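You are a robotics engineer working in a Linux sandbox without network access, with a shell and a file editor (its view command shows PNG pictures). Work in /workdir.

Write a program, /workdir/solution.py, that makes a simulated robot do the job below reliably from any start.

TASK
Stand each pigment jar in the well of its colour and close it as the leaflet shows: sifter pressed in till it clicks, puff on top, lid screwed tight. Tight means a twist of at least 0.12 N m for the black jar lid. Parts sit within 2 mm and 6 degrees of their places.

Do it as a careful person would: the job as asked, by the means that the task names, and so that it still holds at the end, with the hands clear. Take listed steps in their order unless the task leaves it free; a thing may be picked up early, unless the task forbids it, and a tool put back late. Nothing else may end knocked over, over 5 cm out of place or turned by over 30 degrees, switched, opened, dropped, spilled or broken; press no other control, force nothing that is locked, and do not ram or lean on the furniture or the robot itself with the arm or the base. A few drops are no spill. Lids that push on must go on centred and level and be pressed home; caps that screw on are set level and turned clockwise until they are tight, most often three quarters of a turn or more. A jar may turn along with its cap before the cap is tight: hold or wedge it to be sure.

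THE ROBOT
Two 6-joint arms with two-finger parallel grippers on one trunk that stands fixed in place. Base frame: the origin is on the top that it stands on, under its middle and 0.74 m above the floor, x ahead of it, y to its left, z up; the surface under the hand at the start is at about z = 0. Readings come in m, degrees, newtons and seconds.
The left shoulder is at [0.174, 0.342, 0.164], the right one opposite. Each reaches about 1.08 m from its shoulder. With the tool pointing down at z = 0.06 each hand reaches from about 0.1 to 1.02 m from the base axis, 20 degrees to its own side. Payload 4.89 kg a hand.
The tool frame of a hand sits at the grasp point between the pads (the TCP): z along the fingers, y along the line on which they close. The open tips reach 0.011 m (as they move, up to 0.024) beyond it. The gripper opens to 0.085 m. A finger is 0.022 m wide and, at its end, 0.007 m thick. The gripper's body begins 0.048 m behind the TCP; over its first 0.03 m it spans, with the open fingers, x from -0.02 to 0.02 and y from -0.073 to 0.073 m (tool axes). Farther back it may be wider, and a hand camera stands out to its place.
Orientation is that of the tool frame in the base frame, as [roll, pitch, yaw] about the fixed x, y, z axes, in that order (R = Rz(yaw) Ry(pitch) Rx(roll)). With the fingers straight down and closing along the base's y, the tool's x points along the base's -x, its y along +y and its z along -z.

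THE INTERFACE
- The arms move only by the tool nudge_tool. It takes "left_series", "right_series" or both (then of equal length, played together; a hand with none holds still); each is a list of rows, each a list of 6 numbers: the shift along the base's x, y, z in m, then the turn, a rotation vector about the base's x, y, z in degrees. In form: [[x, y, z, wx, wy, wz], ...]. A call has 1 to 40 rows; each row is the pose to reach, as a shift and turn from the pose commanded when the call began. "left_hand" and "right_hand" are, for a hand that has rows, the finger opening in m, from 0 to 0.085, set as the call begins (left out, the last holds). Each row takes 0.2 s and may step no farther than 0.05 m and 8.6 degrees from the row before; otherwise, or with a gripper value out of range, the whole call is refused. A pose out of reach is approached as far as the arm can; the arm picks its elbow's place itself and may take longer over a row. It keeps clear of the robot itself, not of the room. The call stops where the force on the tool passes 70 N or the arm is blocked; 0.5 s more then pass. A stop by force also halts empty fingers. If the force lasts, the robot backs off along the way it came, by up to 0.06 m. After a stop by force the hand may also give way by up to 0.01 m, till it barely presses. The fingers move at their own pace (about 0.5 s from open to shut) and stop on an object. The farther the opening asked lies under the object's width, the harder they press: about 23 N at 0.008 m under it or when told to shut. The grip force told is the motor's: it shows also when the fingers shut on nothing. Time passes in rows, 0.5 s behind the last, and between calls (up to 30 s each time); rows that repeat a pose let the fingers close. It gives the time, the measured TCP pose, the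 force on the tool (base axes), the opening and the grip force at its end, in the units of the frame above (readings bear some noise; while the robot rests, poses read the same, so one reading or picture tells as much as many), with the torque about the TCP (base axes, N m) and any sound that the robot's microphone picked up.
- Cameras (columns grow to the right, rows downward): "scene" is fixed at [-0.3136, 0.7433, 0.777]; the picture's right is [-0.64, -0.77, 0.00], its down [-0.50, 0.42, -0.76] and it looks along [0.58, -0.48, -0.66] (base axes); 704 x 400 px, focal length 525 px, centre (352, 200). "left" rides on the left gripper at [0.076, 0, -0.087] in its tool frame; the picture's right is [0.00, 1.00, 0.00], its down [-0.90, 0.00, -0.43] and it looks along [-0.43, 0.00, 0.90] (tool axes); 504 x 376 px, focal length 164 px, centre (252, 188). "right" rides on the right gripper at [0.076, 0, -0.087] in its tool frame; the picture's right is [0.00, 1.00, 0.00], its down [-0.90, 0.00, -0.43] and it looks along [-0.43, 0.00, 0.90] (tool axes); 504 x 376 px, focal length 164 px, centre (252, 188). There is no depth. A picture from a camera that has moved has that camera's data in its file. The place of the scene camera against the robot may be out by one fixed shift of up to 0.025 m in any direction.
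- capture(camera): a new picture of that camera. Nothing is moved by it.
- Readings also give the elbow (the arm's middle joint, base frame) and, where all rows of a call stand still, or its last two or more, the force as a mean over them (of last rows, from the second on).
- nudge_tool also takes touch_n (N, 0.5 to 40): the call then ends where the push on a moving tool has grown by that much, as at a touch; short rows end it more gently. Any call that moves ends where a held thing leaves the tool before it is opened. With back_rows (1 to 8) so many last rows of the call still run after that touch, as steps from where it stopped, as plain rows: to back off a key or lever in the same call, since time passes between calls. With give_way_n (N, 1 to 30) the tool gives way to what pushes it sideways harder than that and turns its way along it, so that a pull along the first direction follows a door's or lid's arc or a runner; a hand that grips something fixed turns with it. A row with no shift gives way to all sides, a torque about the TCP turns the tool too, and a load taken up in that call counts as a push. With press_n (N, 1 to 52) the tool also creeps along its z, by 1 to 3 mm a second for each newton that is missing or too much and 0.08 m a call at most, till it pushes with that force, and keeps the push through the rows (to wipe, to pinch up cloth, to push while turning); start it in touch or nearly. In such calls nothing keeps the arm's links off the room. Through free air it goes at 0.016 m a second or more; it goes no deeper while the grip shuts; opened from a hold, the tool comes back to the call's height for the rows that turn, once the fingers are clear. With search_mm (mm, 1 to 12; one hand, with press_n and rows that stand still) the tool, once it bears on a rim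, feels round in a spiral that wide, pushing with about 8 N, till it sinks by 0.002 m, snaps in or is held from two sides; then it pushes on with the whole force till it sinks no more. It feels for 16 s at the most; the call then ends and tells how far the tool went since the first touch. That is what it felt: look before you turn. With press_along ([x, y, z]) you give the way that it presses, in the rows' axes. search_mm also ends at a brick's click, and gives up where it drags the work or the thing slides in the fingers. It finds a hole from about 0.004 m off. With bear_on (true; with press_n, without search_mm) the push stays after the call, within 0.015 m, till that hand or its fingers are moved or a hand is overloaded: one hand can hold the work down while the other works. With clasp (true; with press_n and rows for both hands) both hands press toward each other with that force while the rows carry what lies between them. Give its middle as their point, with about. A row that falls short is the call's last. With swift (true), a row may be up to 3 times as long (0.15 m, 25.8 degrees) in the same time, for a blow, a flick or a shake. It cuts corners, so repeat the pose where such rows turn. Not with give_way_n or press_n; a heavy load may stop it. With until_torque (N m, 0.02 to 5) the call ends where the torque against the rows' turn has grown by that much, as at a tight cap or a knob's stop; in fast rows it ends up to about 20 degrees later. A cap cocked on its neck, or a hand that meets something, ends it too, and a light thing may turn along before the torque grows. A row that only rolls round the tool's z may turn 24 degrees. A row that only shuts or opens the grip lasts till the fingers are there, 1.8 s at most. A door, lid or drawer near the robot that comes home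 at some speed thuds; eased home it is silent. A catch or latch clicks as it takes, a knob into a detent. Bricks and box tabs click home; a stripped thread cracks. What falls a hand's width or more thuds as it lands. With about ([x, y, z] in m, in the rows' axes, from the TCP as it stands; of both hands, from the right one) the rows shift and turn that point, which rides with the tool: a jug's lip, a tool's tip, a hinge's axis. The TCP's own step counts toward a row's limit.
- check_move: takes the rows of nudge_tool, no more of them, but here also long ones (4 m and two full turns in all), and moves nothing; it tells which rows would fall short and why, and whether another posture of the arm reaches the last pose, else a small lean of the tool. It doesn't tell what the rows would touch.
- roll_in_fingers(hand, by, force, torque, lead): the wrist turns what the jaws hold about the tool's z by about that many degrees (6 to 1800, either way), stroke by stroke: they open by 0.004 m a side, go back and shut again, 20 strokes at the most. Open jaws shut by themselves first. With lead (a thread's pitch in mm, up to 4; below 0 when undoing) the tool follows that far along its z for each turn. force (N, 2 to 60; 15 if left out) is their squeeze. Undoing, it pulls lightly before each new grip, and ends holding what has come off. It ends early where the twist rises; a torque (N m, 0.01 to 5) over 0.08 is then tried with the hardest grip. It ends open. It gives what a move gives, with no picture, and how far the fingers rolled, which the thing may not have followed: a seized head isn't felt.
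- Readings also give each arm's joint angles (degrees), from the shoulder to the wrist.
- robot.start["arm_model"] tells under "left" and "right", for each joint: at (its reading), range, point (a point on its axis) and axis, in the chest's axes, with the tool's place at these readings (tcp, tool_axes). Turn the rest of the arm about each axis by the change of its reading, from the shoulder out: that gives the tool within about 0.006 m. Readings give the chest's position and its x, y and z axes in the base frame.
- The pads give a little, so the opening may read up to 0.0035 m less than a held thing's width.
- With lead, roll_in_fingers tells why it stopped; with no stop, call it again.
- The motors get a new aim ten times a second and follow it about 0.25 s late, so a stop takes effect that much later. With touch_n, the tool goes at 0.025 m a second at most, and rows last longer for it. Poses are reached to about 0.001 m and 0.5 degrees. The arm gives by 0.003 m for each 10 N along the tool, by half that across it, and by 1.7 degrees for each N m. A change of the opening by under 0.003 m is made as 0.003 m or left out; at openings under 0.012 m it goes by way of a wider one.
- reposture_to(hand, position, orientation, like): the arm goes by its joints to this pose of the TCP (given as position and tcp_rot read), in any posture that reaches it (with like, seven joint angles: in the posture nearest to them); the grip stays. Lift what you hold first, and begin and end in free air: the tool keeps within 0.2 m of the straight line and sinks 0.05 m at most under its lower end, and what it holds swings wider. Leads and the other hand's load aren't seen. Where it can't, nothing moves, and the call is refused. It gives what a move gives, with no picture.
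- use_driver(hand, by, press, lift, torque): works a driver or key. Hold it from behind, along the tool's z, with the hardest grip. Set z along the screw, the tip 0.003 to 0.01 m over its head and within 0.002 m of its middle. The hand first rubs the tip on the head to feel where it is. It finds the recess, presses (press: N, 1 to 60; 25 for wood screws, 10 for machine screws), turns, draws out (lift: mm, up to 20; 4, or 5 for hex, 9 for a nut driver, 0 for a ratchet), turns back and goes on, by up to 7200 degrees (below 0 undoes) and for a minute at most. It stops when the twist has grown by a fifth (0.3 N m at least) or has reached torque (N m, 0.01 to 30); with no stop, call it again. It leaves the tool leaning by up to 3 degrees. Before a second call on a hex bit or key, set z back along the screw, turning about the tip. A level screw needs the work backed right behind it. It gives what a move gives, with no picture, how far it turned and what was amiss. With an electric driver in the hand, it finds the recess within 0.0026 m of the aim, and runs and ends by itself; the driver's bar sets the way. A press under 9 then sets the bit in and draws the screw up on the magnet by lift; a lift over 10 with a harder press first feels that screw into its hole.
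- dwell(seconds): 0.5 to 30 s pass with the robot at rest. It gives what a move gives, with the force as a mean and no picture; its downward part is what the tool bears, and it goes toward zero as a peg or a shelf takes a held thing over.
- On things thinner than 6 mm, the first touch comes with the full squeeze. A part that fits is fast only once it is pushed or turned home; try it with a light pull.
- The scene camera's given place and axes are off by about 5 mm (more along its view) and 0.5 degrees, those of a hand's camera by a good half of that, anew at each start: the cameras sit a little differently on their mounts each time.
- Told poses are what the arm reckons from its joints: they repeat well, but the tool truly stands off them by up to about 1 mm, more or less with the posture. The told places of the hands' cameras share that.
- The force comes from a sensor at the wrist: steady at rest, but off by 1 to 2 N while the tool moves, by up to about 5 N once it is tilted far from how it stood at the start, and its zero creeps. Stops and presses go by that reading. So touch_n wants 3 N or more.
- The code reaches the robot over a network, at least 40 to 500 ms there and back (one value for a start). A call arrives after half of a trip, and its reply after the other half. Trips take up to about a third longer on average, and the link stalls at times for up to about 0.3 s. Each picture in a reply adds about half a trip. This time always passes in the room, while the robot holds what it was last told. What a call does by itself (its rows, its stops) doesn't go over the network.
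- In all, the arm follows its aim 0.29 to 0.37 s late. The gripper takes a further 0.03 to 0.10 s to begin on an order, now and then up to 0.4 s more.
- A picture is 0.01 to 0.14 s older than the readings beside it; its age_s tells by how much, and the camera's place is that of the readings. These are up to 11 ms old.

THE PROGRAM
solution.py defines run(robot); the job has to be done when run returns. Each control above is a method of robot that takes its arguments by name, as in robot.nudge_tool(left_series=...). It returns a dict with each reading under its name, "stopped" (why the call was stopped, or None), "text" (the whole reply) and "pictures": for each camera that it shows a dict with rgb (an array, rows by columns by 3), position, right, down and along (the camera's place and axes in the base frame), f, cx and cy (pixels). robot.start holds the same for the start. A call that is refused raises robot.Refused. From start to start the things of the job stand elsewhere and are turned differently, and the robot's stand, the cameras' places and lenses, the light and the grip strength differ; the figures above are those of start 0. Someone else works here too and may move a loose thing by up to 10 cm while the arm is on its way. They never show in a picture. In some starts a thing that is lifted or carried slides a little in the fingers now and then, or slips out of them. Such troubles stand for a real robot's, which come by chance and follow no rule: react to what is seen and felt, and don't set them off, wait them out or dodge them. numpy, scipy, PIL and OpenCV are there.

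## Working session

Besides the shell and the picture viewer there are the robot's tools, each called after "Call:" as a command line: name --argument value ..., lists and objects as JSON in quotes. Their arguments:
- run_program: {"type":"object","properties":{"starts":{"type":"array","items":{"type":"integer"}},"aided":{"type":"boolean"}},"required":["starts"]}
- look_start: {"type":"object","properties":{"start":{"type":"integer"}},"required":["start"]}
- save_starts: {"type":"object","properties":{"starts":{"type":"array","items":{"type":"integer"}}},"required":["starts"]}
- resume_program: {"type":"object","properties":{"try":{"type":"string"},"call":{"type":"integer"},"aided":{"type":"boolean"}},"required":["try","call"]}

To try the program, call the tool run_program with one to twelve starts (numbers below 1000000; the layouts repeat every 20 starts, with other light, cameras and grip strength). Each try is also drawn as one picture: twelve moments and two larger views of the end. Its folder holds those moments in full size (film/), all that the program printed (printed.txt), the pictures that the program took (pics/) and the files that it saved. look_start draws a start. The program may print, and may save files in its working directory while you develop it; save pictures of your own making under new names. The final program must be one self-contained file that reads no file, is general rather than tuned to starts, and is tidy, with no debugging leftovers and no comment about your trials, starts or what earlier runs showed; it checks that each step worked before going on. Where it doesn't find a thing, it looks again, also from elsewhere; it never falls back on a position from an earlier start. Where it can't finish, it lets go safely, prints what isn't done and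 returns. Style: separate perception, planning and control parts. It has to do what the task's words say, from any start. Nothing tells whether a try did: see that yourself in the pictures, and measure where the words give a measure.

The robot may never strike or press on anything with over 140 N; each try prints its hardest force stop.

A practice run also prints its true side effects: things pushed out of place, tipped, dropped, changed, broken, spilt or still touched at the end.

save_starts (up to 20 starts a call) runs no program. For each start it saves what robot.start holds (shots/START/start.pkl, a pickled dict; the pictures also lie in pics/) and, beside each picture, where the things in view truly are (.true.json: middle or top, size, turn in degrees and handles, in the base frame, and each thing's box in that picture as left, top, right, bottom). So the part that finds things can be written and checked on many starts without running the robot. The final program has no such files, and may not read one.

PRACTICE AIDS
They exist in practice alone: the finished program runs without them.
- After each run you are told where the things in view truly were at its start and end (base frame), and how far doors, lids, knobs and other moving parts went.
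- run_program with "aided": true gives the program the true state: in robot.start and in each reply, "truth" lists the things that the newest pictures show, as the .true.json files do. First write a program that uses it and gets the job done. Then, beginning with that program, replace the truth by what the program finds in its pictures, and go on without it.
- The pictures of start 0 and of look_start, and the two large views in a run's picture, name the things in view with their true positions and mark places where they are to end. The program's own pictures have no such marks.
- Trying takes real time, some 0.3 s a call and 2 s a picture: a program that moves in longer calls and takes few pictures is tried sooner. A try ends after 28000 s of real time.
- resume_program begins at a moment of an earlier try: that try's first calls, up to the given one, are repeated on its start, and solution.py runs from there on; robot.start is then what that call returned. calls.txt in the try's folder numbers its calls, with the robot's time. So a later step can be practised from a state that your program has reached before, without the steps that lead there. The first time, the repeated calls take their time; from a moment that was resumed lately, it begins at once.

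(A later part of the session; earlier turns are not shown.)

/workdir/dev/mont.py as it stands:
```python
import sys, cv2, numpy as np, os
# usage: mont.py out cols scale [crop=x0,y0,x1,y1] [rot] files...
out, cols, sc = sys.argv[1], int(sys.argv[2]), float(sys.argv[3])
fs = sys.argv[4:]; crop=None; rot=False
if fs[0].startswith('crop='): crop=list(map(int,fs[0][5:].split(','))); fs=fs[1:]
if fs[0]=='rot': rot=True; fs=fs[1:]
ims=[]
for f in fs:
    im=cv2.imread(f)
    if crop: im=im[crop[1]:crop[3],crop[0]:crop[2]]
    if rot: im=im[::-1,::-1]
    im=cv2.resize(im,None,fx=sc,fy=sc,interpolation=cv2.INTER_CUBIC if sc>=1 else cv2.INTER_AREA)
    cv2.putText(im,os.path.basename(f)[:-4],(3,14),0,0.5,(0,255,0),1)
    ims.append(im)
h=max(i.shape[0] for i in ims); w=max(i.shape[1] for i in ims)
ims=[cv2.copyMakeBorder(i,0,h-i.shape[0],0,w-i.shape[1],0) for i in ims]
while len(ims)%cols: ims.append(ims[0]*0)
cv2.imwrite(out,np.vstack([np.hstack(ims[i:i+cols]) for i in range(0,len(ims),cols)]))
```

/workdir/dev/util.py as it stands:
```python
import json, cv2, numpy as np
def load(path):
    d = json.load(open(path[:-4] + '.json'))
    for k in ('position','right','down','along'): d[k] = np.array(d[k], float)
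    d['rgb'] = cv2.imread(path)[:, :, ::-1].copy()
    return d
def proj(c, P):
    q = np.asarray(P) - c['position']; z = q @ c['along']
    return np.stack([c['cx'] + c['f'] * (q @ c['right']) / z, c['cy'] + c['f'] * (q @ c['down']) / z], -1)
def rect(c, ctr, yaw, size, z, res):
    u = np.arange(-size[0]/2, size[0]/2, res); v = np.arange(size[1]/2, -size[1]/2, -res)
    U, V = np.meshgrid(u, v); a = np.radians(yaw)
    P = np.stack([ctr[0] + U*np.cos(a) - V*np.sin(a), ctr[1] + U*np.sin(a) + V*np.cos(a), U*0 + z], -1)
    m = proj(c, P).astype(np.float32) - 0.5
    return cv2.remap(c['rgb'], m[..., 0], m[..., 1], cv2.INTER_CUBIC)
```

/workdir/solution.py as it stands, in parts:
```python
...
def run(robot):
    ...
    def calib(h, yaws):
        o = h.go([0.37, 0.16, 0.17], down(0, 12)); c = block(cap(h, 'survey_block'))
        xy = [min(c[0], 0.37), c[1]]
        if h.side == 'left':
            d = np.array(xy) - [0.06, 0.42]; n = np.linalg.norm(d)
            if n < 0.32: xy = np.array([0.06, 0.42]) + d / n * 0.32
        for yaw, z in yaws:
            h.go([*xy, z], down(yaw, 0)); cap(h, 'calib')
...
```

Call:
run_program --starts '[20,21,22,24,26,29,34,39]' --aided true

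```text
start 20: the program ran to its end; ended at 48 s after 42 calls; force stops 0; side effects: none; picture: runs/012_start20/film.png
truly, at the start (base frame, m): jar block middle [0.346, 0.17, 0.01], turned -15.0 degrees; red pigment jar middle [0.258, 0.506, 0.018], turned -90.0 degrees; sponge puff middle [0.351, -0.027, 0.012], turned -91.0 degrees; yellow pigment jar middle [0.196, 0.543, 0.018], turned -90.0 degrees; sponge puff middle [0.351, -0.102, 0.012], turned -91.0 degrees; teal pigment jar middle [0.259, 0.431, 0.018], turned -90.0 degrees; sponge puff middle [0.35, -0.177, 0.012], turned -91.0 degrees; purple pigment jar middle [0.197, 0.393, 0.018], turned -90.0 degrees; sponge puff middle [0.413, -0.065, 0.012], turned -91.0 degrees; pink pigment jar middle [0.197, 0.468, 0.018], turned -90.0 degrees; sponge puff middle [0.412, -0.14, 0.012], turned -91.0 degrees; white sifter middle [0.326, 0.544, 0.009], turned -90.0 degrees; black jar lid middle [0.221, -0.026, 0.015], turned -91.0 degrees; white sifter middle [0.327, 0.469, 0.009], turned -90.0 degrees; black jar lid middle [0.221, -0.101, 0.015], turned -91.0 degrees; white sifter middle [0.327, 0.394, 0.009], turned -90.0 degrees
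truly, at the end (base frame, m): jar block middle [0.346, 0.17, 0.01], turned -15.0 degrees; red pigment jar middle [0.258, 0.506, 0.018], turned -90.0 degrees; sponge puff middle [0.351, -0.027, 0.012], turned -91.0 degrees; yellow pigment jar middle [0.196, 0.543, 0.018], turned -90.0 degrees; sponge puff middle [0.351, -0.102, 0.012], turned -91.0 degrees; teal pigment jar middle [0.259, 0.431, 0.018], turned -90.0 degrees; sponge puff middle [0.35, -0.177, 0.012], turned -91.0 degrees; purple pigment jar middle [0.197, 0.393, 0.018], turned -90.0 degrees; sponge puff middle [0.413, -0.065, 0.012], turned -91.0 degrees; pink pigment jar middle [0.197, 0.468, 0.018], turned -90.0 degrees; white sifter middle [0.326, 0.544, 0.009], turned -90.0 degrees; black jar lid middle [0.221, -0.026, 0.015], turned -91.0 degrees; white sifter middle [0.327, 0.469, 0.009], turned -90.0 degrees; black jar lid middle [0.221, -0.101, 0.015], turned -91.0 degrees; white sifter middle [0.327, 0.394, 0.009], turned -90.0 degrees; black jar lid middle [0.22, -0.176, 0.015], turned -91.0 degrees

start 21: the program ran to its end; ended at 57 s after 42 calls; force stops 0; side effects: none; picture: runs/012_start21/film.png
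truly, at the start (base frame, m): jar block middle [0.243, 0.193, 0.01], turned -176.0 degrees; red pigment jar middle [0.308, 0.511, 0.018], turned -86.0 degrees; sponge puff middle [0.389, -0.031, 0.012], turned -87.0 degrees; yellow pigment jar middle [0.243, 0.544, 0.018], turned -86.0 degrees; sponge puff middle [0.393, -0.106, 0.012], turned -87.0 degrees; teal pigment jar middle [0.312, 0.436, 0.018], turned -86.0 degrees; sponge puff middle [0.397, -0.181, 0.012], turned -87.0 degrees; purple pigment jar middle [0.253, 0.394, 0.018], turned -86.0 degrees; sponge puff middle [0.453, -0.066, 0.012], turned -87.0 degrees; pink pigment jar middle [0.248, 0.469, 0.018], turned -86.0 degrees; sponge puff middle [0.457, -0.14, 0.012], turned -87.0 degrees; white sifter middle [0.373, 0.552, 0.009], turned -86.0 degrees; black jar lid middle [0.259, -0.038, 0.015], turned -87.0 degrees; white sifter middle [0.378, 0.477, 0.009], turned -86.0 degrees; black jar lid middle [0.263, -0.113, 0.015], turned -87.0 degrees; white sifter middle [0.382, 0.402, 0.009], turned -86.0 degrees
truly, at the end (base frame, m): jar block middle [0.243, 0.193, 0.01], turned -176.0 degrees; sponge puff middle [0.389, -0.031, 0.012], turned -87.0 degrees; yellow pigment jar middle [0.243, 0.544, 0.018], turned -86.0 degrees; sponge puff middle [0.365, -0.061, 0.008], turned -92.0 degrees; teal pigment jar middle [0.312, 0.436, 0.018], turned -86.0 degrees; purple pigment jar middle [0.253, 0.394, 0.018], turned -86.0 degrees; sponge puff middle [0.453, -0.066, 0.012], turned -87.0 degrees; pink pigment jar middle [0.248, 0.469, 0.018], turned -86.0 degrees; sponge puff middle [0.457, -0.14, 0.012], turned -87.0 degrees; black jar lid middle [0.259, -0.038, 0.015], turned -87.0 degrees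; white sifter middle [0.378, 0.477, 0.009], turned -86.0 degrees; black jar lid middle [0.263, -0.113, 0.015], turned -87.0 degrees; white sifter middle [0.382, 0.402, 0.009], turned -86.0 degrees; black jar lid middle [0.267, -0.188, 0.015], turned -87.0 degrees; black jar lid middle [0.323, -0.072, 0.015], turned -87.0 degrees; white sifter middle [0.442, 0.444, 0.009], turned -86.0 degrees

start 22: the program ran to its end; ended at 47 s after 42 calls; force stops 0; side effects: none; picture: runs/012_start22/film.png
truly, at the start (base frame, m): jar block middle [0.333, 0.134, 0.01], turned -153.0 degrees; red pigment jar middle [0.334, 0.449, 0.018], turned -89.0 degrees; sponge puff middle [0.383, -0.093, 0.012], turned -92.0 degrees; yellow pigment jar middle [0.271, 0.485, 0.018], turned -89.0 degrees; sponge puff middle [0.381, -0.168, 0.012], turned -92.0 degrees; teal pigment jar middle [0.336, 0.374, 0.018], turned -89.0 degrees; sponge puff middle [0.379, -0.243, 0.012], turned -92.0 degrees; purple pigment jar middle [0.275, 0.335, 0.018], turned -89.0 degrees; sponge puff middle [0.444, -0.132, 0.012], turned -92.0 degrees; pink pigment jar middle [0.273, 0.41, 0.018], turned -89.0 degrees; sponge puff middle [0.442, -0.207, 0.012], turned -92.0 degrees; white sifter middle [0.401, 0.488, 0.009], turned -89.0 degrees; black jar lid middle [0.254, -0.089, 0.015], turned -92.0 degrees; white sifter middle [0.403, 0.413, 0.009], turned -89.0 degrees; black jar lid middle [0.251, -0.164, 0.015], turned -92.0 degrees; white sifter middle [0.404, 0.338, 0.009], turned -89.0 degrees
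truly, at the end (base frame, m): jar block middle [0.333, 0.134, 0.01], turned -153.0 degrees; red pigment jar middle [0.334, 0.449, 0.018], turned -89.0 degrees; sponge puff middle [0.383, -0.093, 0.012], turned -92.0 degrees; yellow pigment jar middle [0.271, 0.485, 0.018], turned -89.0 degrees; teal pigment jar middle [0.336, 0.374, 0.018], turned -89.0 degrees; purple pigment jar middle [0.275, 0.335, 0.018], turned -89.0 degrees; sponge puff middle [0.444, -0.132, 0.012], turned -92.0 degrees; pink pigment jar middle [0.273, 0.41, 0.018], turned -89.0 degrees; white sifter middle [0.401, 0.488, 0.009], turned -89.0 degrees; black jar lid middle [0.254, -0.089, 0.015], turned -92.0 degrees; white sifter middle [0.403, 0.413, 0.009], turned -89.0 degrees; black jar lid middle [0.251, -0.164, 0.015], turned -92.0 degrees; white sifter middle [0.404, 0.338, 0.009], turned -89.0 degrees; black jar lid middle [0.249, -0.239, 0.015], turned -92.0 degrees; white sifter middle [0.464, 0.451, 0.009], turned -89.0 degrees; black jar lid middle [0.314, -0.128, 0.015], turned -92.0 degrees

start 24: the program ran to its end; ended at 46 s after 42 calls; force stops 0; side effects: none; picture: runs/012_start24/film.png
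truly, at the start (base frame, m): jar block middle [0.395, 0.172, 0.01], turned 147.0 degrees; red pigment jar middle [0.314, 0.497, 0.018], turned -93.0 degrees; sponge puff middle [0.395, -0.025, 0.012], turned -90.0 degrees; yellow pigment jar middle [0.254, 0.537, 0.018], turned -93.0 degrees; sponge puff middle [0.395, -0.1, 0.012], turned -90.0 degrees; teal pigment jar middle [0.311, 0.422, 0.018], turned -93.0 degrees; sponge puff middle [0.395, -0.175, 0.012], turned -90.0 degrees; purple pigment jar middle [0.247, 0.388, 0.018], turned -93.0 degrees; sponge puff middle [0.457, -0.062, 0.012], turned -90.0 degrees; pink pigment jar middle [0.25, 0.463, 0.018], turned -93.0 degrees; sponge puff middle [0.457, -0.137, 0.012], turned -90.0 degrees; white sifter middle [0.384, 0.531, 0.009], turned -93.0 degrees; black jar lid middle [0.265, -0.025, 0.015], turned -90.0 degrees; white sifter middle [0.38, 0.457, 0.009], turned -93.0 degrees; black jar lid middle [0.265, -0.1, 0.015], turned -90.0 degrees; white sifter middle [0.377, 0.382, 0.009], turned -93.0 degrees
truly, at the end (base frame, m): jar block middle [0.395, 0.172, 0.01], turned 147.0 degrees; red pigment jar middle [0.314, 0.497, 0.018], turned -93.0 degrees; sponge puff middle [0.395, -0.025, 0.012], turned -90.0 degrees; yellow pigment jar middle [0.254, 0.537, 0.018], turned -93.0 degrees; sponge puff middle [0.395, -0.1, 0.012], turned -90.0 degrees; teal pigment jar middle [0.311, 0.422, 0.018], turned -93.0 degrees; sponge puff middle [0.395, -0.175, 0.012], turned -90.0 degrees; purple pigment jar middle [0.247, 0.388, 0.018], turned -93.0 degrees; sponge puff middle [0.457, -0.062, 0.012], turned -90.0 degrees; pink pigment jar middle [0.25, 0.463, 0.018], turned -93.0 degrees; white sifter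 middle [0.384, 0.531, 0.009], turned -93.0 degrees; black jar lid middle [0.265, -0.025, 0.015], turned -90.0 degrees; white sifter middle [0.38, 0.457, 0.009], turned -93.0 degrees; black jar lid middle [0.265, -0.1, 0.015], turned -90.0 degrees; white sifter middle [0.377, 0.382, 0.009], turned -93.0 degrees; black jar lid middle [0.265, -0.175, 0.015], turned -90.0 degrees

start 26: the program ran to its end; ended at 51 s after 42 calls; force stops 0; side effects: none; picture: runs/012_start26/film.png
truly, at the start (base frame, m): jar block middle [0.316, 0.152, 0.01], turned 89.0 degrees; red pigment jar middle [0.307, 0.457, 0.018], turned -86.0 degrees; sponge puff middle [0.398, -0.081, 0.012], turned -89.0 degrees; yellow pigment jar middle [0.242, 0.49, 0.018], turned -86.0 degrees; sponge puff middle [0.399, -0.156, 0.012], turned -89.0 degrees; teal pigment jar middle [0.312, 0.382, 0.018], turned -86.0 degrees; sponge puff middle [0.4, -0.231, 0.012], turned -89.0 degrees; purple pigment jar middle [0.253, 0.34, 0.018], turned -86.0 degrees; sponge puff middle [0.46, -0.118, 0.012], turned -89.0 degrees; pink pigment jar middle [0.248, 0.415, 0.018], turned -86.0 degrees; sponge puff middle [0.461, -0.193, 0.012], turned -89.0 degrees; white sifter middle [0.372, 0.499, 0.009], turned -86.0 degrees; black jar lid middle [0.268, -0.083, 0.015], turned -89.0 degrees; white sifter middle [0.377, 0.424, 0.009], turned -86.0 degrees; black jar lid middle [0.269, -0.158, 0.015], turned -89.0 degrees; white sifter middle [0.383, 0.35, 0.009], turned -86.0 degrees
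truly, at the end (base frame, m): jar block middle [0.316, 0.152, 0.01], turned 89.0 degrees; red pigment jar middle [0.307, 0.457, 0.018], turned -86.0 degrees; sponge puff middle [0.398, -0.081, 0.012], turned -89.0 degrees; yellow pigment jar middle [0.242, 0.49, 0.018], turned -86.0 degrees; teal pigment jar middle [0.312, 0.382, 0.018], turned -86.0 degrees; sponge puff middle [0.4, -0.231, 0.012], turned -89.0 degrees; purple pigment jar middle [0.253, 0.34, 0.018], turned -86.0 degrees; sponge puff middle [0.46, -0.118, 0.012], turned -89.0 degrees; pink pigment jar middle [0.248, 0.415, 0.018], turned -86.0 degrees; sponge puff middle [0.461, -0.193, 0.012], turned -89.0 degrees; white sifter middle [0.372, 0.499, 0.009], turned -86.0 degrees; black jar lid middle [0.268, -0.083, 0.015], turned -89.0 degrees; white sifter middle [0.377, 0.424, 0.009], turned -86.0 degrees; black jar lid middle [0.269, -0.158, 0.015], turned -89.0 degrees; white sifter middle [0.383, 0.35, 0.009], turned -86.0 degrees; black jar lid middle [0.27, -0.233, 0.015], turned -89.0 degrees

start 29: the program ran to its end; ended at 47 s after 42 calls; force stops 0; side effects: none; picture: runs/012_start29/film.png
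truly, at the start (base frame, m): jar block middle [0.307, 0.196, 0.01], turned -23.0 degrees; red pigment jar middle [0.314, 0.5, 0.018], turned -93.0 degrees; sponge puff middle [0.394, -0.047, 0.012], turned -95.0 degrees; yellow pigment jar middle [0.255, 0.541, 0.018], turned -93.0 degrees; sponge puff middle [0.388, -0.122, 0.012], turned -95.0 degrees; teal pigment jar middle [0.31, 0.425, 0.018], turned -93.0 degrees; sponge puff middle [0.382, -0.197, 0.012], turned -95.0 degrees; purple pigment jar middle [0.246, 0.391, 0.018], turned -93.0 degrees; sponge puff middle [0.453, -0.089, 0.012], turned -95.0 degrees; pink pigment jar middle [0.25, 0.466, 0.018], turned -93.0 degrees; sponge puff middle [0.447, -0.164, 0.012], turned -95.0 degrees; white sifter middle [0.384, 0.533, 0.009], turned -93.0 degrees; black jar lid middle [0.265, -0.037, 0.015], turned -95.0 degrees; white sifter middle [0.38, 0.458, 0.009], turned -93.0 degrees; black jar lid middle [0.259, -0.111, 0.015], turned -95.0 degrees; white sifter middle [0.375, 0.383, 0.009], turned -93.0 degrees
truly, at the end (base frame, m): jar block middle [0.307, 0.196, 0.01], turned -23.0 degrees; red pigment jar middle [0.314, 0.5, 0.018], turned -93.0 degrees; sponge puff middle [0.394, -0.047, 0.012], turned -95.0 degrees; yellow pigment jar middle [0.255, 0.541, 0.018], turned -93.0 degrees; sponge puff middle [0.388, -0.122, 0.012], turned -95.0 degrees; teal pigment jar middle [0.33, 0.358, 0.018], turned -90.0 degrees; sponge puff middle [0.382, -0.197, 0.012], turned -95.0 degrees; purple pigment jar middle [0.246, 0.391, 0.018], turned -93.0 degrees; sponge puff middle [0.453, -0.089, 0.012], turned -95.0 degrees; pink pigment jar middle [0.25, 0.466, 0.018], turned -93.0 degrees; black jar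 lid middle [0.265, -0.037, 0.015], turned -95.0 degrees; white sifter middle [0.38, 0.458, 0.009], turned -93.0 degrees; black jar lid middle [0.259, -0.111, 0.015], turned -95.0 degrees; white sifter middle [0.375, 0.383, 0.009], turned -93.0 degrees; black jar lid middle [0.252, -0.186, 0.015], turned -95.0 degrees; white sifter middle [0.444, 0.492, 0.009], turned -93.0 degrees

start 34: the program ran to its end; ended at 70 s after 42 calls; force stops 0; side effects: none; picture: runs/012_start34/film.png
truly, at the start (base frame, m): jar block middle [0.208, 0.072, 0.01], turned 104.0 degrees; red pigment jar middle [0.262, 0.393, 0.018], turned -91.0 degrees; sponge puff middle [0.35, -0.138, 0.012], turned -93.0 degrees; yellow pigment jar middle [0.2, 0.432, 0.018], turned -91.0 degrees; sponge puff middle [0.346, -0.213, 0.012], turned -93.0 degrees; teal pigment jar middle [0.26, 0.318, 0.018], turned -91.0 degrees; sponge puff middle [0.342, -0.288, 0.012], turned -93.0 degrees; purple pigment jar middle [0.198, 0.282, 0.018], turned -91.0 degrees; sponge puff middle [0.41, -0.179, 0.012], turned -93.0 degrees; pink pigment jar middle [0.199, 0.357, 0.018], turned -91.0 degrees; sponge puff middle [0.406, -0.253, 0.012], turned -93.0 degrees; white sifter middle [0.33, 0.43, 0.009], turned -91.0 degrees; black jar lid middle [0.22, -0.131, 0.015], turned -93.0 degrees; white sifter middle [0.329, 0.355, 0.009], turned -91.0 degrees; black jar lid middle [0.216, -0.206, 0.015], turned -93.0 degrees; white sifter middle [0.328, 0.28, 0.009], turned -91.0 degrees
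truly, at the end (base frame, m): jar block middle [0.208, 0.072, 0.01], turned 104.0 degrees; red pigment jar middle [0.262, 0.393, 0.018], turned -91.0 degrees; sponge puff middle [0.35, -0.138, 0.012], turned -93.0 degrees; yellow pigment jar middle [0.2, 0.432, 0.018], turned -91.0 degrees; sponge puff middle [0.346, -0.213, 0.012], turned -93.0 degrees; teal pigment jar middle [0.26, 0.318, 0.018], turned -91.0 degrees; purple pigment jar middle [0.198, 0.282, 0.018], turned -91.0 degrees; sponge puff middle [0.41, -0.179, 0.012], turned -93.0 degrees; pink pigment jar middle [0.199, 0.357, 0.018], turned -91.0 degrees; sponge puff middle [0.406, -0.253, 0.012], turned -93.0 degrees; white sifter middle [0.33, 0.43, 0.009], turned -91.0 degrees; black jar lid middle [0.22, -0.131, 0.015], turned -93.0 degrees; white sifter middle [0.329, 0.355, 0.009], turned -91.0 degrees; black jar lid middle [0.216, -0.206, 0.015], turned -93.0 degrees; white sifter middle [0.328, 0.28, 0.009], turned -91.0 degrees; black jar lid middle [0.212, -0.281, 0.015], turned -93.0 degrees

start 39: the program ran to its end; ended at 60 s after 42 calls; force stops 0; side effects: none; picture: runs/012_start39/film.png
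truly, at the start (base frame, m): jar block middle [0.288, 0.1, 0.01], turned -159.0 degrees; red pigment jar middle [0.314, 0.399, 0.018], turned -87.0 degrees; sponge puff middle [0.384, -0.126, 0.012], turned -94.0 degrees; yellow pigment jar middle [0.25, 0.433, 0.018], turned -87.0 degrees; sponge puff middle [0.379, -0.2, 0.012], turned -94.0 degrees; teal pigment jar middle [0.318, 0.324, 0.018], turned -87.0 degrees; sponge puff middle [0.373, -0.275, 0.012], turned -94.0 degrees; purple pigment jar middle [0.258, 0.284, 0.018], turned -87.0 degrees; sponge puff middle [0.443, -0.167, 0.012], turned -94.0 degrees; pink pigment jar middle [0.254, 0.359, 0.018], turned -87.0 degrees; sponge puff middle [0.438, -0.242, 0.012], turned -94.0 degrees; white sifter middle [0.38, 0.44, 0.009], turned -87.0 degrees; black jar lid middle [0.255, -0.116, 0.015], turned -94.0 degrees; white sifter middle [0.384, 0.365, 0.009], turned -87.0 degrees; black jar lid middle [0.249, -0.191, 0.015], turned -94.0 degrees; white sifter middle [0.387, 0.29, 0.009], turned -87.0 degrees
truly, at the end (base frame, m): jar block middle [0.288, 0.1, 0.01], turned -159.0 degrees; red pigment jar middle [0.314, 0.399, 0.018], turned -87.0 degrees; sponge puff middle [0.384, -0.126, 0.012], turned -94.0 degrees; yellow pigment jar middle [0.281, 0.468, 0.018], turned -87.0 degrees; sponge puff middle [0.379, -0.2, 0.012], turned -94.0 degrees; teal pigment jar middle [0.318, 0.324, 0.018], turned -87.0 degrees; sponge puff middle [0.373, -0.275, 0.012], turned -94.0 degrees; purple pigment jar middle [0.258, 0.284, 0.018], turned -87.0 degrees; sponge puff middle [0.443, -0.167, 0.012], turned -94.0 degrees; pink pigment jar middle [0.254, 0.359, 0.018], turned -87.0 degrees; sponge puff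 middle [0.438, -0.242, 0.012], turned -94.0 degrees; black jar lid middle [0.255, -0.116, 0.015], turned -94.0 degrees; white sifter middle [0.384, 0.365, 0.009], turned -87.0 degrees; black jar lid middle [0.249, -0.191, 0.015], turned -94.0 degrees; white sifter middle [0.387, 0.29, 0.009], turned -87.0 degrees; black jar lid middle [0.244, -0.266, 0.015], turned -94.0 degrees
```

```bash
cd /workdir
python3 - <<'E'
import pickle,glob,numpy as np,cv2
rows=[]
for f in sorted(glob.glob('/workdir/runs/012_start*/log.pkl'))[1:8:2]:
    L=pickle.load(open(f,'rb'))
    ims=[e['pic']['rgb'][:270,60:444,::-1][::-1,::-1] for e in L if e['tag'].startswith('survey') or e is L[5]]
    rows.append(np.hstack([ims[i] for i in (0,1,2,3)]))
    for s in ('left','right'):
        from scipy.spatial.transform import Rotation as R
        m=np.array([R.from_euler('xyz',e['rot'],degrees=True).inv().apply(e['pic']['position']-e['pos']) for e in L if e['side']==s])
        print(s,np.round(m.mean(0)*1e3,2),np.round(m.std(0)*1e3,2),L[0]['pic']['f'])
cv2.imwrite('/workdir/pics/a.png',np.vstack(rows))
E
```

```text
left [ 7.640e+01 -4.000e-02 -8.708e+01] [0.1  0.31 0.18] 163.6
right [ 76.51   0.77 -87.01] [0.77 0.29 0.3 ] 163.6
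left [ 7.636e+01 -4.000e-02 -8.721e+01] [0.16 0.12 0.15] 163.6
right [ 76.73  -0.76 -87.03] [0.64 0.7  0.28] 163.6
left [ 76.38   0.14 -87.05] [0.13 0.28 0.26] 163.6
right [ 76.06  -0.51 -86.97] [0.5  0.2  0.17] 163.6
left [ 7.623e+01  2.000e-02 -8.696e+01] [0.24 0.32 0.26] 163.6
right [ 76.09  -0.77 -87.05] [0.67 0.41 0.34] 163.6
```

View /workdir/pics/a.png

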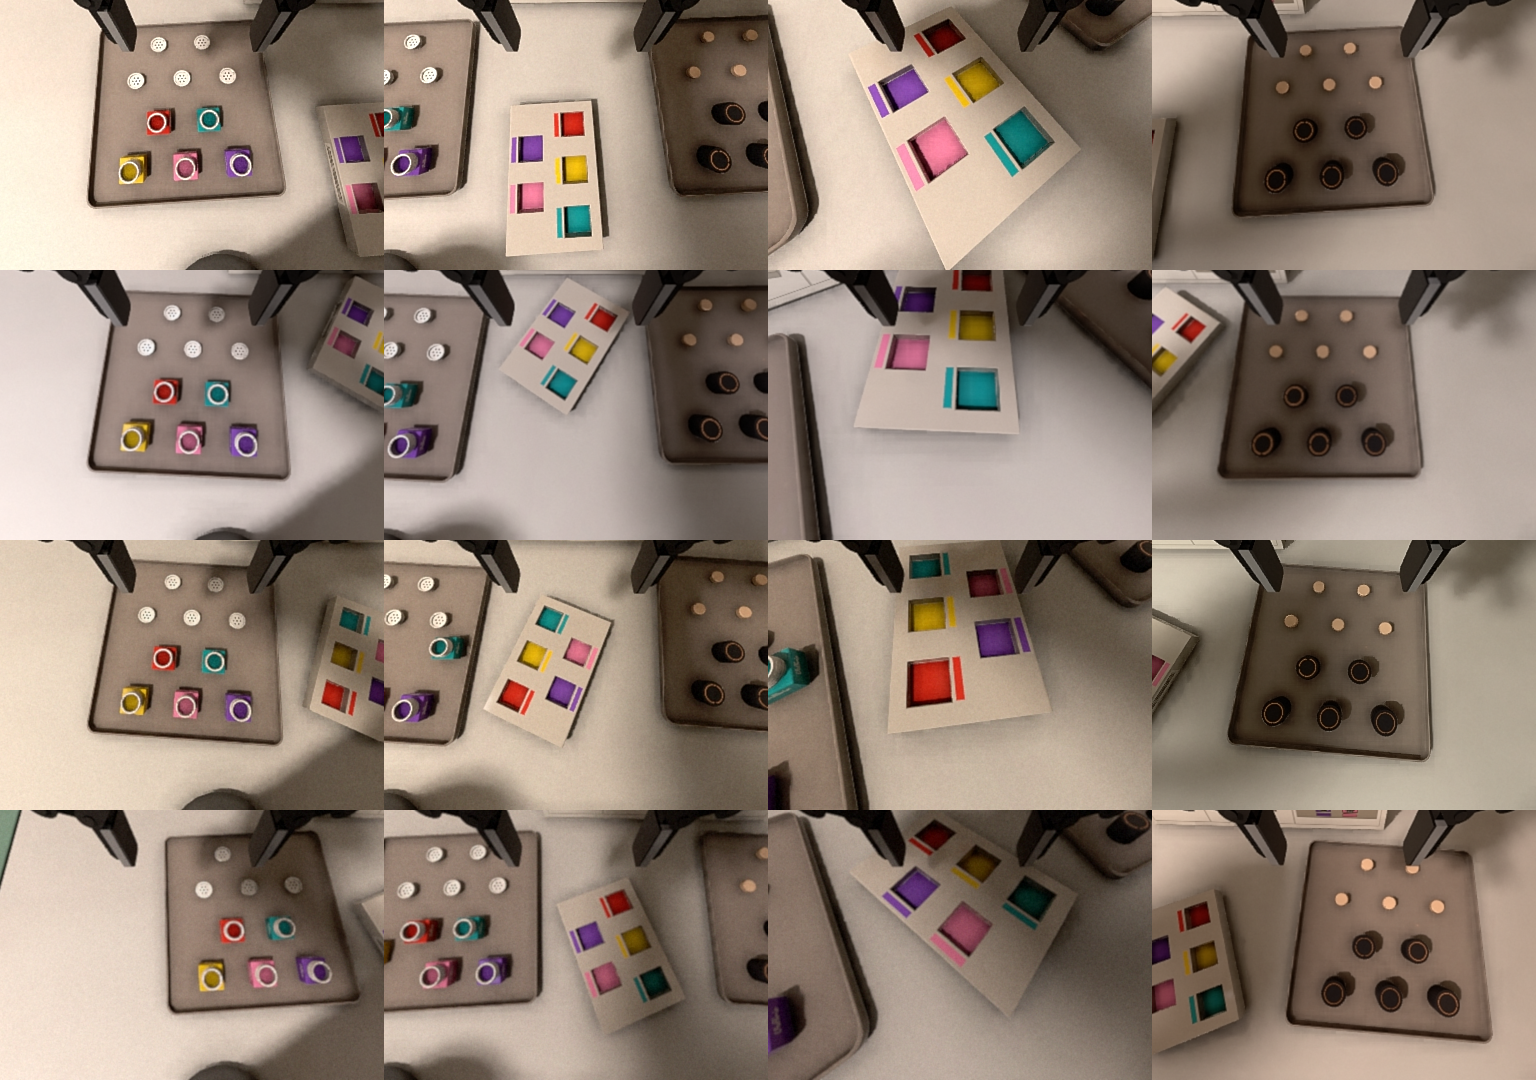

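```bash
cd /workdir; python3 - <<'E'
import pickle,glob,numpy as np
from scipy.spatial.transform import Rotation as R
np.set_printoptions(suppress=True,linewidth=200)
for f in sorted(glob.glob('/workdir/runs/012_start*/log.pkl'))[1:4:2]:
    L=pickle.load(open(f,'rb'))
    for e in L[3:]:
        r=R.from_euler('xyz',e['rot'],degrees=True); p=e['pic']
        C=np.stack([p['right'],p['down'],p['along']],1)
        t=np.radians(25.5); M=np.stack([[0,1,0],[-np.cos(t),0,-np.sin(t)],[-np.sin(t),0,np.cos(t)]],1)
        dr=(R.from_matrix(C@M.T)*r.inv()).as_rotvec(degrees=True)
        print(e['side'][0],e['tag'][:8],np.round((p['position']-e['pos']-r.apply([0.0764,0,-0.087]))*1e3,1),np.round(dr,2),e['rot'][2],p['age_s'])
E
```

```text
l survey_b [0.  0.4 0. ] [-0.18  0.03  0.01] -179.8 0.043
l calib [ 0.1 -0.2  0.1] [-0.02  0.17  0.07] -140.0 0.016
l calib [-0.1 -0.1  0.3] [ 0.06  0.09 -0.02] 149.9 0.016
l calib [-0.6  0.1 -0.2] [0.03 0.06 0.03] 80.0 0.017
l calib [ 0.1 -0.   0.1] [ 0.12  0.11 -0.02] 80.1 0.021
l calib [0.2 0.  0.3] [ 0.05  0.17 -0.03] 149.9 0.044
r survey_r [-0.2  0.9  0. ] [ 0.1   0.22 -0.01] 179.9 0.046
r near_rig [-1.   0.9 -0.6] [-0.01 -0.02 -0.04] -180.0 0.044
r near_rig [-0.3  0.7  0.5] [ 0.04  0.28 -0.03] 179.9 0.022
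r survey_b [-0.4  0.7 -0.3] [ 0.17  0.09 -0.04] 180.0 0.035
r calib [-0.8  1.1  0.1] [0.04 0.12 0.09] 140.1 0.024
r calib [-0.5  1.1  0.3] [-0.    0.07  0.06] -150.0 0.018
r calib [-0.6  1.2 -0. ] [ 0.02  0.1  -0.03] -79.9 0.039
r calib [-0.8  0.9  0.3] [ 0.04  0.08 -0.06] -79.9 0.019
r calib [-0.7  1.   0. ] [ 0.02  0.06 -0.03] -150.1 0.017
l survey_b [ 0.1 -0.1  0. ] [-0.01  0.02 -0.01] -179.9 0.051
l calib [0.1 0.  0.1] [-0.04  0.02 -0.04] -140.0 0.043
l calib [-0.1 -0.1  0.2] [ 0.02 -0.   -0.08] 149.9 0.028
l calib [ 0.2 -0.2  0.2] [ 0.04 -0.    0.01] 79.7 0.046
l calib [ 0.1 -0.  -0. ] [ 0.03 -0.03 -0.07] 79.9 0.034
l calib [ 0.3 -0.2  0.4] [ 0.03  0.01 -0.03] 150.1 0.052
r survey_r [ 0.1 -1.4  0.2] [ 0.09  0.01 -0.07] 180.0 0.039
r near_rig [-0.3 -1.3  0.2] [ 0.03 -0.06 -0.01] 180.0 0.052
r near_rig [ 0. -1. -0.] [ 0.05  0.03 -0.  ] 180.0 0.041
r survey_b [-0.2 -1.4 -0.5] [ 0.06 -0.   -0.08] -179.8 0.047
r calib [ 0.2 -1.2  0.4] [ 0.04 -0.08 -0.03] 140.0 0.039
r calib [-0. -1.  0.] [-0.05 -0.01 -0.09] -149.8 0.034
r calib [-0.2 -1.3 -0.4] [ 0.    0.02 -0.  ] -79.9 0.052
r calib [-0.4 -1.2  0.2] [-0.07 -0.02 -0.  ] -80.0 0.03
r calib [-0.1 -1.3  0.2] [-0.06 -0.   -0.02] -150.2 0.048
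```

```bash
cd /workdir; python3 - <<'E'
import pickle,glob,numpy as np,cv2,sys
sys.path.insert(0,'dev'); from util import proj
from collections import defaultdict
np.set_printoptions(suppress=True,linewidth=200,precision=2)
S=defaultdict(list)
OPP=np.array([[1,-1,0],[1,1,-2]])/np.array([[2**.5],[6**.5]])
for f in sorted(glob.glob('runs/012_start*/log.pkl')):
    for e in pickle.load(open(f,'rb')):
        p=e['pic']; lg=np.log(p['rgb'].astype(np.float32)+8); l=lg.mean(2); ch=lg@OPP.T
        ok=(l>np.percentile(l[:210],40))&(p['rgb'].max(2)<250); ok[210:]=False
        wb=np.median(ch[ok],0); S['wb'].append([*wb,0,0]); ch=ch-wb; ref=np.median(l[ok])
        def add(n,P):
            u=np.round(proj(p,np.array(P))-.5).astype(int)
            if 2<u[0]<500 and 2<u[1]<205:
                c=ch[u[1]-1:u[1]+2,u[0]-1:u[0]+2].mean((0,1)); S[n].append([*c,np.hypot(*c),l[u[1],u[0]]-ref])
        for t in e['truth']:
            c=t['centre']; n=t['name']
            if 'block' in n:
                a=np.radians(t['yaw']); R=np.array([[np.cos(a),-np.sin(a)],[np.sin(a),np.cos(a)]])
                for nm,w in dict(red=(-.0625,.031),yellow=(0,.031),teal=(.0625,.031),purple=(-.031,-.031),pink=(.031,-.031)).items():
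                    add('well '+nm,[*(c[:2]+R@w),0.012])
                add('block',[*(c[:2]+R@[.075,-.04]),0.019])
            elif 'pigment jar' in n and 'tray' not in n: 
                if np.hypot(*(p['position'][:2]-c[:2]))<0.5*p['position'][2]: add(n,[*c[:2],0.022])
            elif n in('sponge puff','black jar lid','white sifter'):
                add(n,[*c[:2],t['foot_top_z'][1]])
                if 'puff' in n: add('tray',[c[0],c[1]+0.035,0.004])
for k in sorted(S):
    a=np.array(S[k]); h=np.degrees(np.arctan2(a[:,1],a[:,0]))%360
    if 'red' in k or 'pink' in k: h=(h+180)%360-180
    print('%-20s'%k,len(a),'hue',np.percentile(h,[3,50,97]).round(),'vivid',np.percentile(a[:,2],[3,50,97]),'light',np.percentile(a[:,3],[3,50,97]))
E
```

```text
black jar lid        83 hue [ 13.  48. 354.] vivid [0.03 0.1  0.21] light [-2.22 -1.62 -1.07]
block                84 hue [ 56.  66. 220.] vivid [0.01 0.04 0.11] light [-0.69 -0.05  0.35]
pink pigment jar     15 hue [-4. -1.  1.] vivid [0.38 0.39 0.42] light [-0.64 -0.58 -0.25]
purple pigment jar   10 hue [304. 306. 309.] vivid [0.63 0.67 0.74] light [-1.04 -0.89 -0.58]
red pigment jar      16 hue [30. 38. 40.] vivid [1.15 1.33 1.58] light [-2.17 -1.37 -0.78]
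sponge puff          120 hue [59. 61. 66.] vivid [0.14 0.21 0.3 ] light [-0.51  0.    0.44]
teal pigment jar     11 hue [206. 211. 212.] vivid [0.98 1.52 1.62] light [-1.83 -1.32 -1.02]
tray                 151 hue [ 32.  57. 183.] vivid [0.01 0.09 0.26] light [-1.11 -0.46  0.08]
wb                   144 hue [48. 58. 69.] vivid [0. 0. 0.] light [0. 0. 0.]
well pink            99 hue [-8. -0.  9.] vivid [0.35 0.4  0.51] light [-0.99 -0.4   0.13]
well purple          90 hue [302. 312. 317.] vivid [0.59 0.76 0.93] light [-1.57 -0.95 -0.28]
well red             80 hue [31. 37. 42.] vivid [1.17 1.47 1.62] light [-2.   -1.42 -0.77]
well teal            90 hue [206. 211. 213.] vivid [1.16 1.37 1.54] light [-1.81 -1.13 -0.56]
well yellow          102 hue [84. 86. 87.] vivid [1.52 1.68 1.95] light [-1.44 -0.96 -0.5 ]
white sifter         122 hue [ 66. 234. 248.] vivid [0.   0.05 0.13] light [-0.74  0.31  0.66]
yellow pigment jar   15 hue [83. 86. 87.] vivid [0.69 1.79 1.92] light [-1.31 -1.1  -0.66]
```

```bash
cd /workdir; cat > dev/calib_study.py <<'E'
import pickle,glob,numpy as np,cv2
from scipy.spatial.transform import Rotation as R
from scipy.optimize import least_squares
from scipy.ndimage import map_coordinates, gaussian_filter1d
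np.set_printoptions(suppress=True,linewidth=200,precision=2)
t=np.radians(25.5); M0=np.stack([[0,1,0],[-np.cos(t),0,-np.sin(t)],[-np.sin(t),0,np.cos(t)]],1); P0=np.array([0.0764,0,-0.087])
Z=0.0193
def cam(e,d):
    p=e['pic']; C=np.stack([p['right'],p['down'],p['along']],1); T=R.from_matrix(C@M0.T).as_matrix()
    return np.array(e['pos'])+T@(P0+d[:3]*1e-3), T@M0@R.from_rotvec(np.radians(d[3:6])).as_matrix(), p['f']*(1+d[6]/100), d[7]/100
def proj(c,P):
    q=(P-c[0])@c[1]; u=q[...,:2]/q[...,2:]; u=u*(1+c[3]*(u**2).sum(-1,keepdims=True)); return u*c[2]+[251.5,187.5]
def back(c,uv,z):
    u0=(uv-[251.5,187.5])/c[2]; u=u0
    for i in range(5): u=u0/(1+c[3]*(u**2).sum(-1,keepdims=True))
    d=np.c_[u,np.ones(len(u))]@c[1].T; return c[0]+d*((z-c[0][2])/d[:,2])[:,None]
def model(g):
    px,py,sy,sw,sh,ww=g*1e-3; P=[];N=[];K=[]
    for cx,cy in [(-px,py),(0,py),(px,py),(-px/2,-py),(px/2,-py)]:
        for k,(c,h) in enumerate([((cx,cy-sy),(sw/2,sh/2)),((cx,cy),(ww/2,ww/2))]):
            for ax in (0,1):
                n=(30 if (k or ax==1) else 5); m=0.85 if n==30 else 0.6
                for s in (-1,1):
                    for u in np.linspace(-m,m,n):
                        p=[0,0];p[ax]=s*h[ax];p[1-ax]=u*h[1-ax]; nn=[0,0];nn[ax]=s; P.append(np.add(c,p));N.append(nn);K.append(k)
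    return np.array(P),np.array(N,float),np.array(K)
def place(b,P,N):
    a=np.radians(b[2]);Q=np.array([[np.cos(a),-np.sin(a)],[np.sin(a),np.cos(a)]]); return np.c_[P@Q.T+b[:2]*1e-3,np.full(len(P),Z)],np.c_[N@Q.T,np.zeros(len(P))]
def edges(e,c,P,N,reach):
    img=np.log(e['pic']['rgb'].min(2)+40.); s=np.arange(-reach-.001,reach+.0011,0.0001)
    uv=proj(c,P[:,None]+s[None,:,None]*N[:,None]); pr=map_coordinates(img,[uv[...,1],uv[...,0]],order=1,cval=np.nan)
    g=np.nan_to_num(gaussian_filter1d(pr,5,axis=1,order=1))[:,10:-10]; i=g.argmax(1); st=g.max(1)*10
    ok=(st>0.08)&(i>0)&(i<g.shape[1]-1)&(np.nan_to_num(pr[:,10:-10]).min(1)>np.log(42))&(uv[:,0,1]<212)
    return proj(c,P+N*s[10:-10][i][:,None]),ok
g0=np.array([62.5,31,24.5,35,7,37.])
for free in ('none','all'):
  print(free)
  for f in sorted(glob.glob('runs/012_start*/log.pkl'))[::(1 if free=='none' else 2)]:
    L=pickle.load(open(f,'rb'))
    for side in ('left','right'):
        E=[e for e in L if e['side']==side and e['tag'] in('calib','survey_block')]
        tb=[t for t in E[0]['truth'] if 'block' in t['name']][0]; b=np.array([tb['centre'][0]*1e3,tb['centre'][1]*1e3,tb['yaw']]); b0=b.copy()
        d=np.zeros(8); g=g0.copy(); bias=0
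        for reach in (0.005,0.003,0.0015,0.001):
            P,N,K=model(g); obs=[edges(e,cam(e,d),*place(b,P,N),reach) for e in E]
            if free=='none' or reach>0.002: obs=[(uv,ok&(K==0)) for uv,ok in obs]
            fr=(free=='all' and reach<0.002)
            def res(x):
                dd=x[:8].copy(); gg=x[11:17]
                P,N,_=model(gg) if fr else (PN)
                W,Nw=place(x[8:11],P,N); r=[((back(cam(e,dd),uv[ok],Z)-W[ok])*Nw[ok]).sum(1)*1e3-x[17] for e,(uv,ok) in zip(E,obs)]
                res.r=r
                return np.concatenate(r+[x[:3]/30,x[3:6]/3,x[6:8]*(0.01 if fr else 1e3),(gg-g0)*(0.01 if fr else 1e3),[x[17]*(1e3 if fr else .01)]])
            PN=model(g)
            x=least_squares(res,np.r_[d,b,g,bias],loss='soft_l1',f_scale=0.2,max_nfev=15).x; d,b,g,bias=x[:8],x[8:11],x[11:17],x[17]; res(x)
        print(f[14:16],side[0],d if fr else d[:6],'blk',b-b0,g if fr else round(bias,2),'mad',np.array([np.median(np.abs(r)) for r in res.r]) if not fr else '')
E
python3 dev/calib_study.py 2>&1 | grep -v Warn
```

```text
none
20 l [-0.59  0.34 -1.1  -0.11 -0.22  0.67] blk [ 0.23  0.55 -0.73] -0.72 mad [0.17 0.2  0.17 0.11 0.17 0.14]
20 r [ 2.75 -0.58 -3.57 -0.22  0.05  0.28] blk [-0.23  0.68  0.18] -0.64 mad [0.16 0.15 0.21 0.2  0.22 0.18]
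21 l [ 2.84  0.95  1.24 -0.   -0.02 -0.07] blk [-0.44 -0.53 -0.32] -0.53 mad [0.21 0.17 0.24 0.25 0.21 0.2 ]
21 r [-0.64  0.43 -0.01 -0.37 -0.18  0.15] blk [-0.52 -1.   -0.29] -0.71 mad [0.13 0.2  0.1  0.1  0.13 0.12]
22 l [-2.03 -1.05 -1.9  -0.2   0.25 -0.77] blk [0.56 0.11 1.2 ] -0.58 mad [0.23 0.19 0.24 0.29 0.25 0.25]
22 r [-3.72 -0.58  1.79  0.12  0.02 -0.04] blk [ 0.51 -0.22  0.53] -0.56 mad [0.23 0.25 0.16 0.15 0.2  0.16]
24 l [-2.5  -2.1   4.45 -0.21  0.1  -0.43] blk [ 0.   -0.27  1.16] -0.66 mad [0.19 0.15 0.22 0.24 0.23 0.2 ]
24 r [-0.85 -1.58  2.77 -0.01 -0.26  0.6 ] blk [-0.17 -0.78 -0.21] -0.83 mad [0.07 0.1  0.05 0.07 0.06 0.07]
26 l [-1.39 -0.9   1.36  0.14  0.22 -0.68] blk [ 0.42 -0.39  0.73] -0.8 mad [0.11 0.07 0.1  0.09 0.08 0.09]
26 r [-5.36 -2.25  6.27  0.38  1.38 -1.89] blk [-1.04  0.56  2.37] -0.35 mad [0.29 0.15 0.13 0.17 0.27 0.19]
29 l [ 2.42 -0.56 -2.22  0.32  0.01 -0.27] blk [ 0.08  1.38 -0.02] -0.67 mad [0.17 0.18 0.13 0.14 0.16 0.15]
29 r [-0.17 -0.68  3.73  0.15 -0.37  0.28] blk [ 0.75 -0.34 -0.31] -0.46 mad [0.24 0.21 0.18 0.21 0.17 0.21]
34 l [ 1.25  4.08  0.08 -0.06 -0.33  0.11] blk [-0.89 -0.38 -0.22] -0.84 mad [0.07 0.06 0.06 0.1  0.07 0.06]
34 r [-2.54  0.21  4.17  0.22  0.22 -0.01] blk [-0.02  0.09 -0.09] -0.63 mad [0.16 0.14 0.13 0.18 0.14 0.15]
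39 l [ 0.67  0.59 -2.93 -0.05  0.03 -0.07] blk [ 0.27 -1.16 -0.02] -0.7 mad [0.13 0.11 0.19 0.15 0.14 0.11]
39 r [-1.58  1.54  2.8  -0.32 -0.33 -0.22] blk [ 0.03 -1.42 -0.45] -0.74 mad [0.15 0.16 0.06 0.07 0.14 0.15]
all
20 l [-0.04  0.51 -1.56 -0.21 -0.3   0.63 -0.59 -0.26] blk [-0.19  0.14 -0.73] [62.62 31.32 24.26 33.39  5.29 34.56] mad 
20 r [ 3.14 -0.56 -4.39 -0.3   0.03  0.26 -0.74 -0.13] blk [-0.41  0.26  0.21] [62.78 31.37 24.25 34.05  5.69 34.57] mad 
22 l [-2.45 -0.41 -2.44 -0.06  0.02 -0.23  0.1   1.19] blk [0.28 0.6  0.62] [61.99 30.97 23.82 32.82  5.67 34.54] mad 
22 r [-3.28 -0.83  1.31  0.03  0.12 -0.03 -0.6  -0.14] blk [0.11 0.29 0.53] [62.62 31.29 24.13 34.18  5.92 34.9 ] mad 
26 l [-0.24 -0.8   0.96 -0.16  0.21 -0.74 -0.54 -0.23] blk [ 1.01 -0.52  0.74] [62.71 31.31 24.2  32.52  4.48 34.17] mad 
26 r [-4.56 -1.81  6.    0.19  1.25 -1.46 -0.26 -0.16] blk [-0.41  0.49  1.91] [62.17 31.15 23.93 33.96  6.36 35.21] mad 
34 l [ 2.06  3.99 -0.14 -0.26 -0.28  0.05 -0.32  0.17] blk [-0.49 -0.37 -0.19] [62.68 31.11 24.14 33.08  4.33 33.5 ] mad 
34 r [-1.75  0.06  3.93  0.1   0.32 -0.05 -0.02 -0.25] blk [ 0.29  0.1  -0.08] [62.31 31.11 24.07 33.45  5.45 34.64] mad 
```

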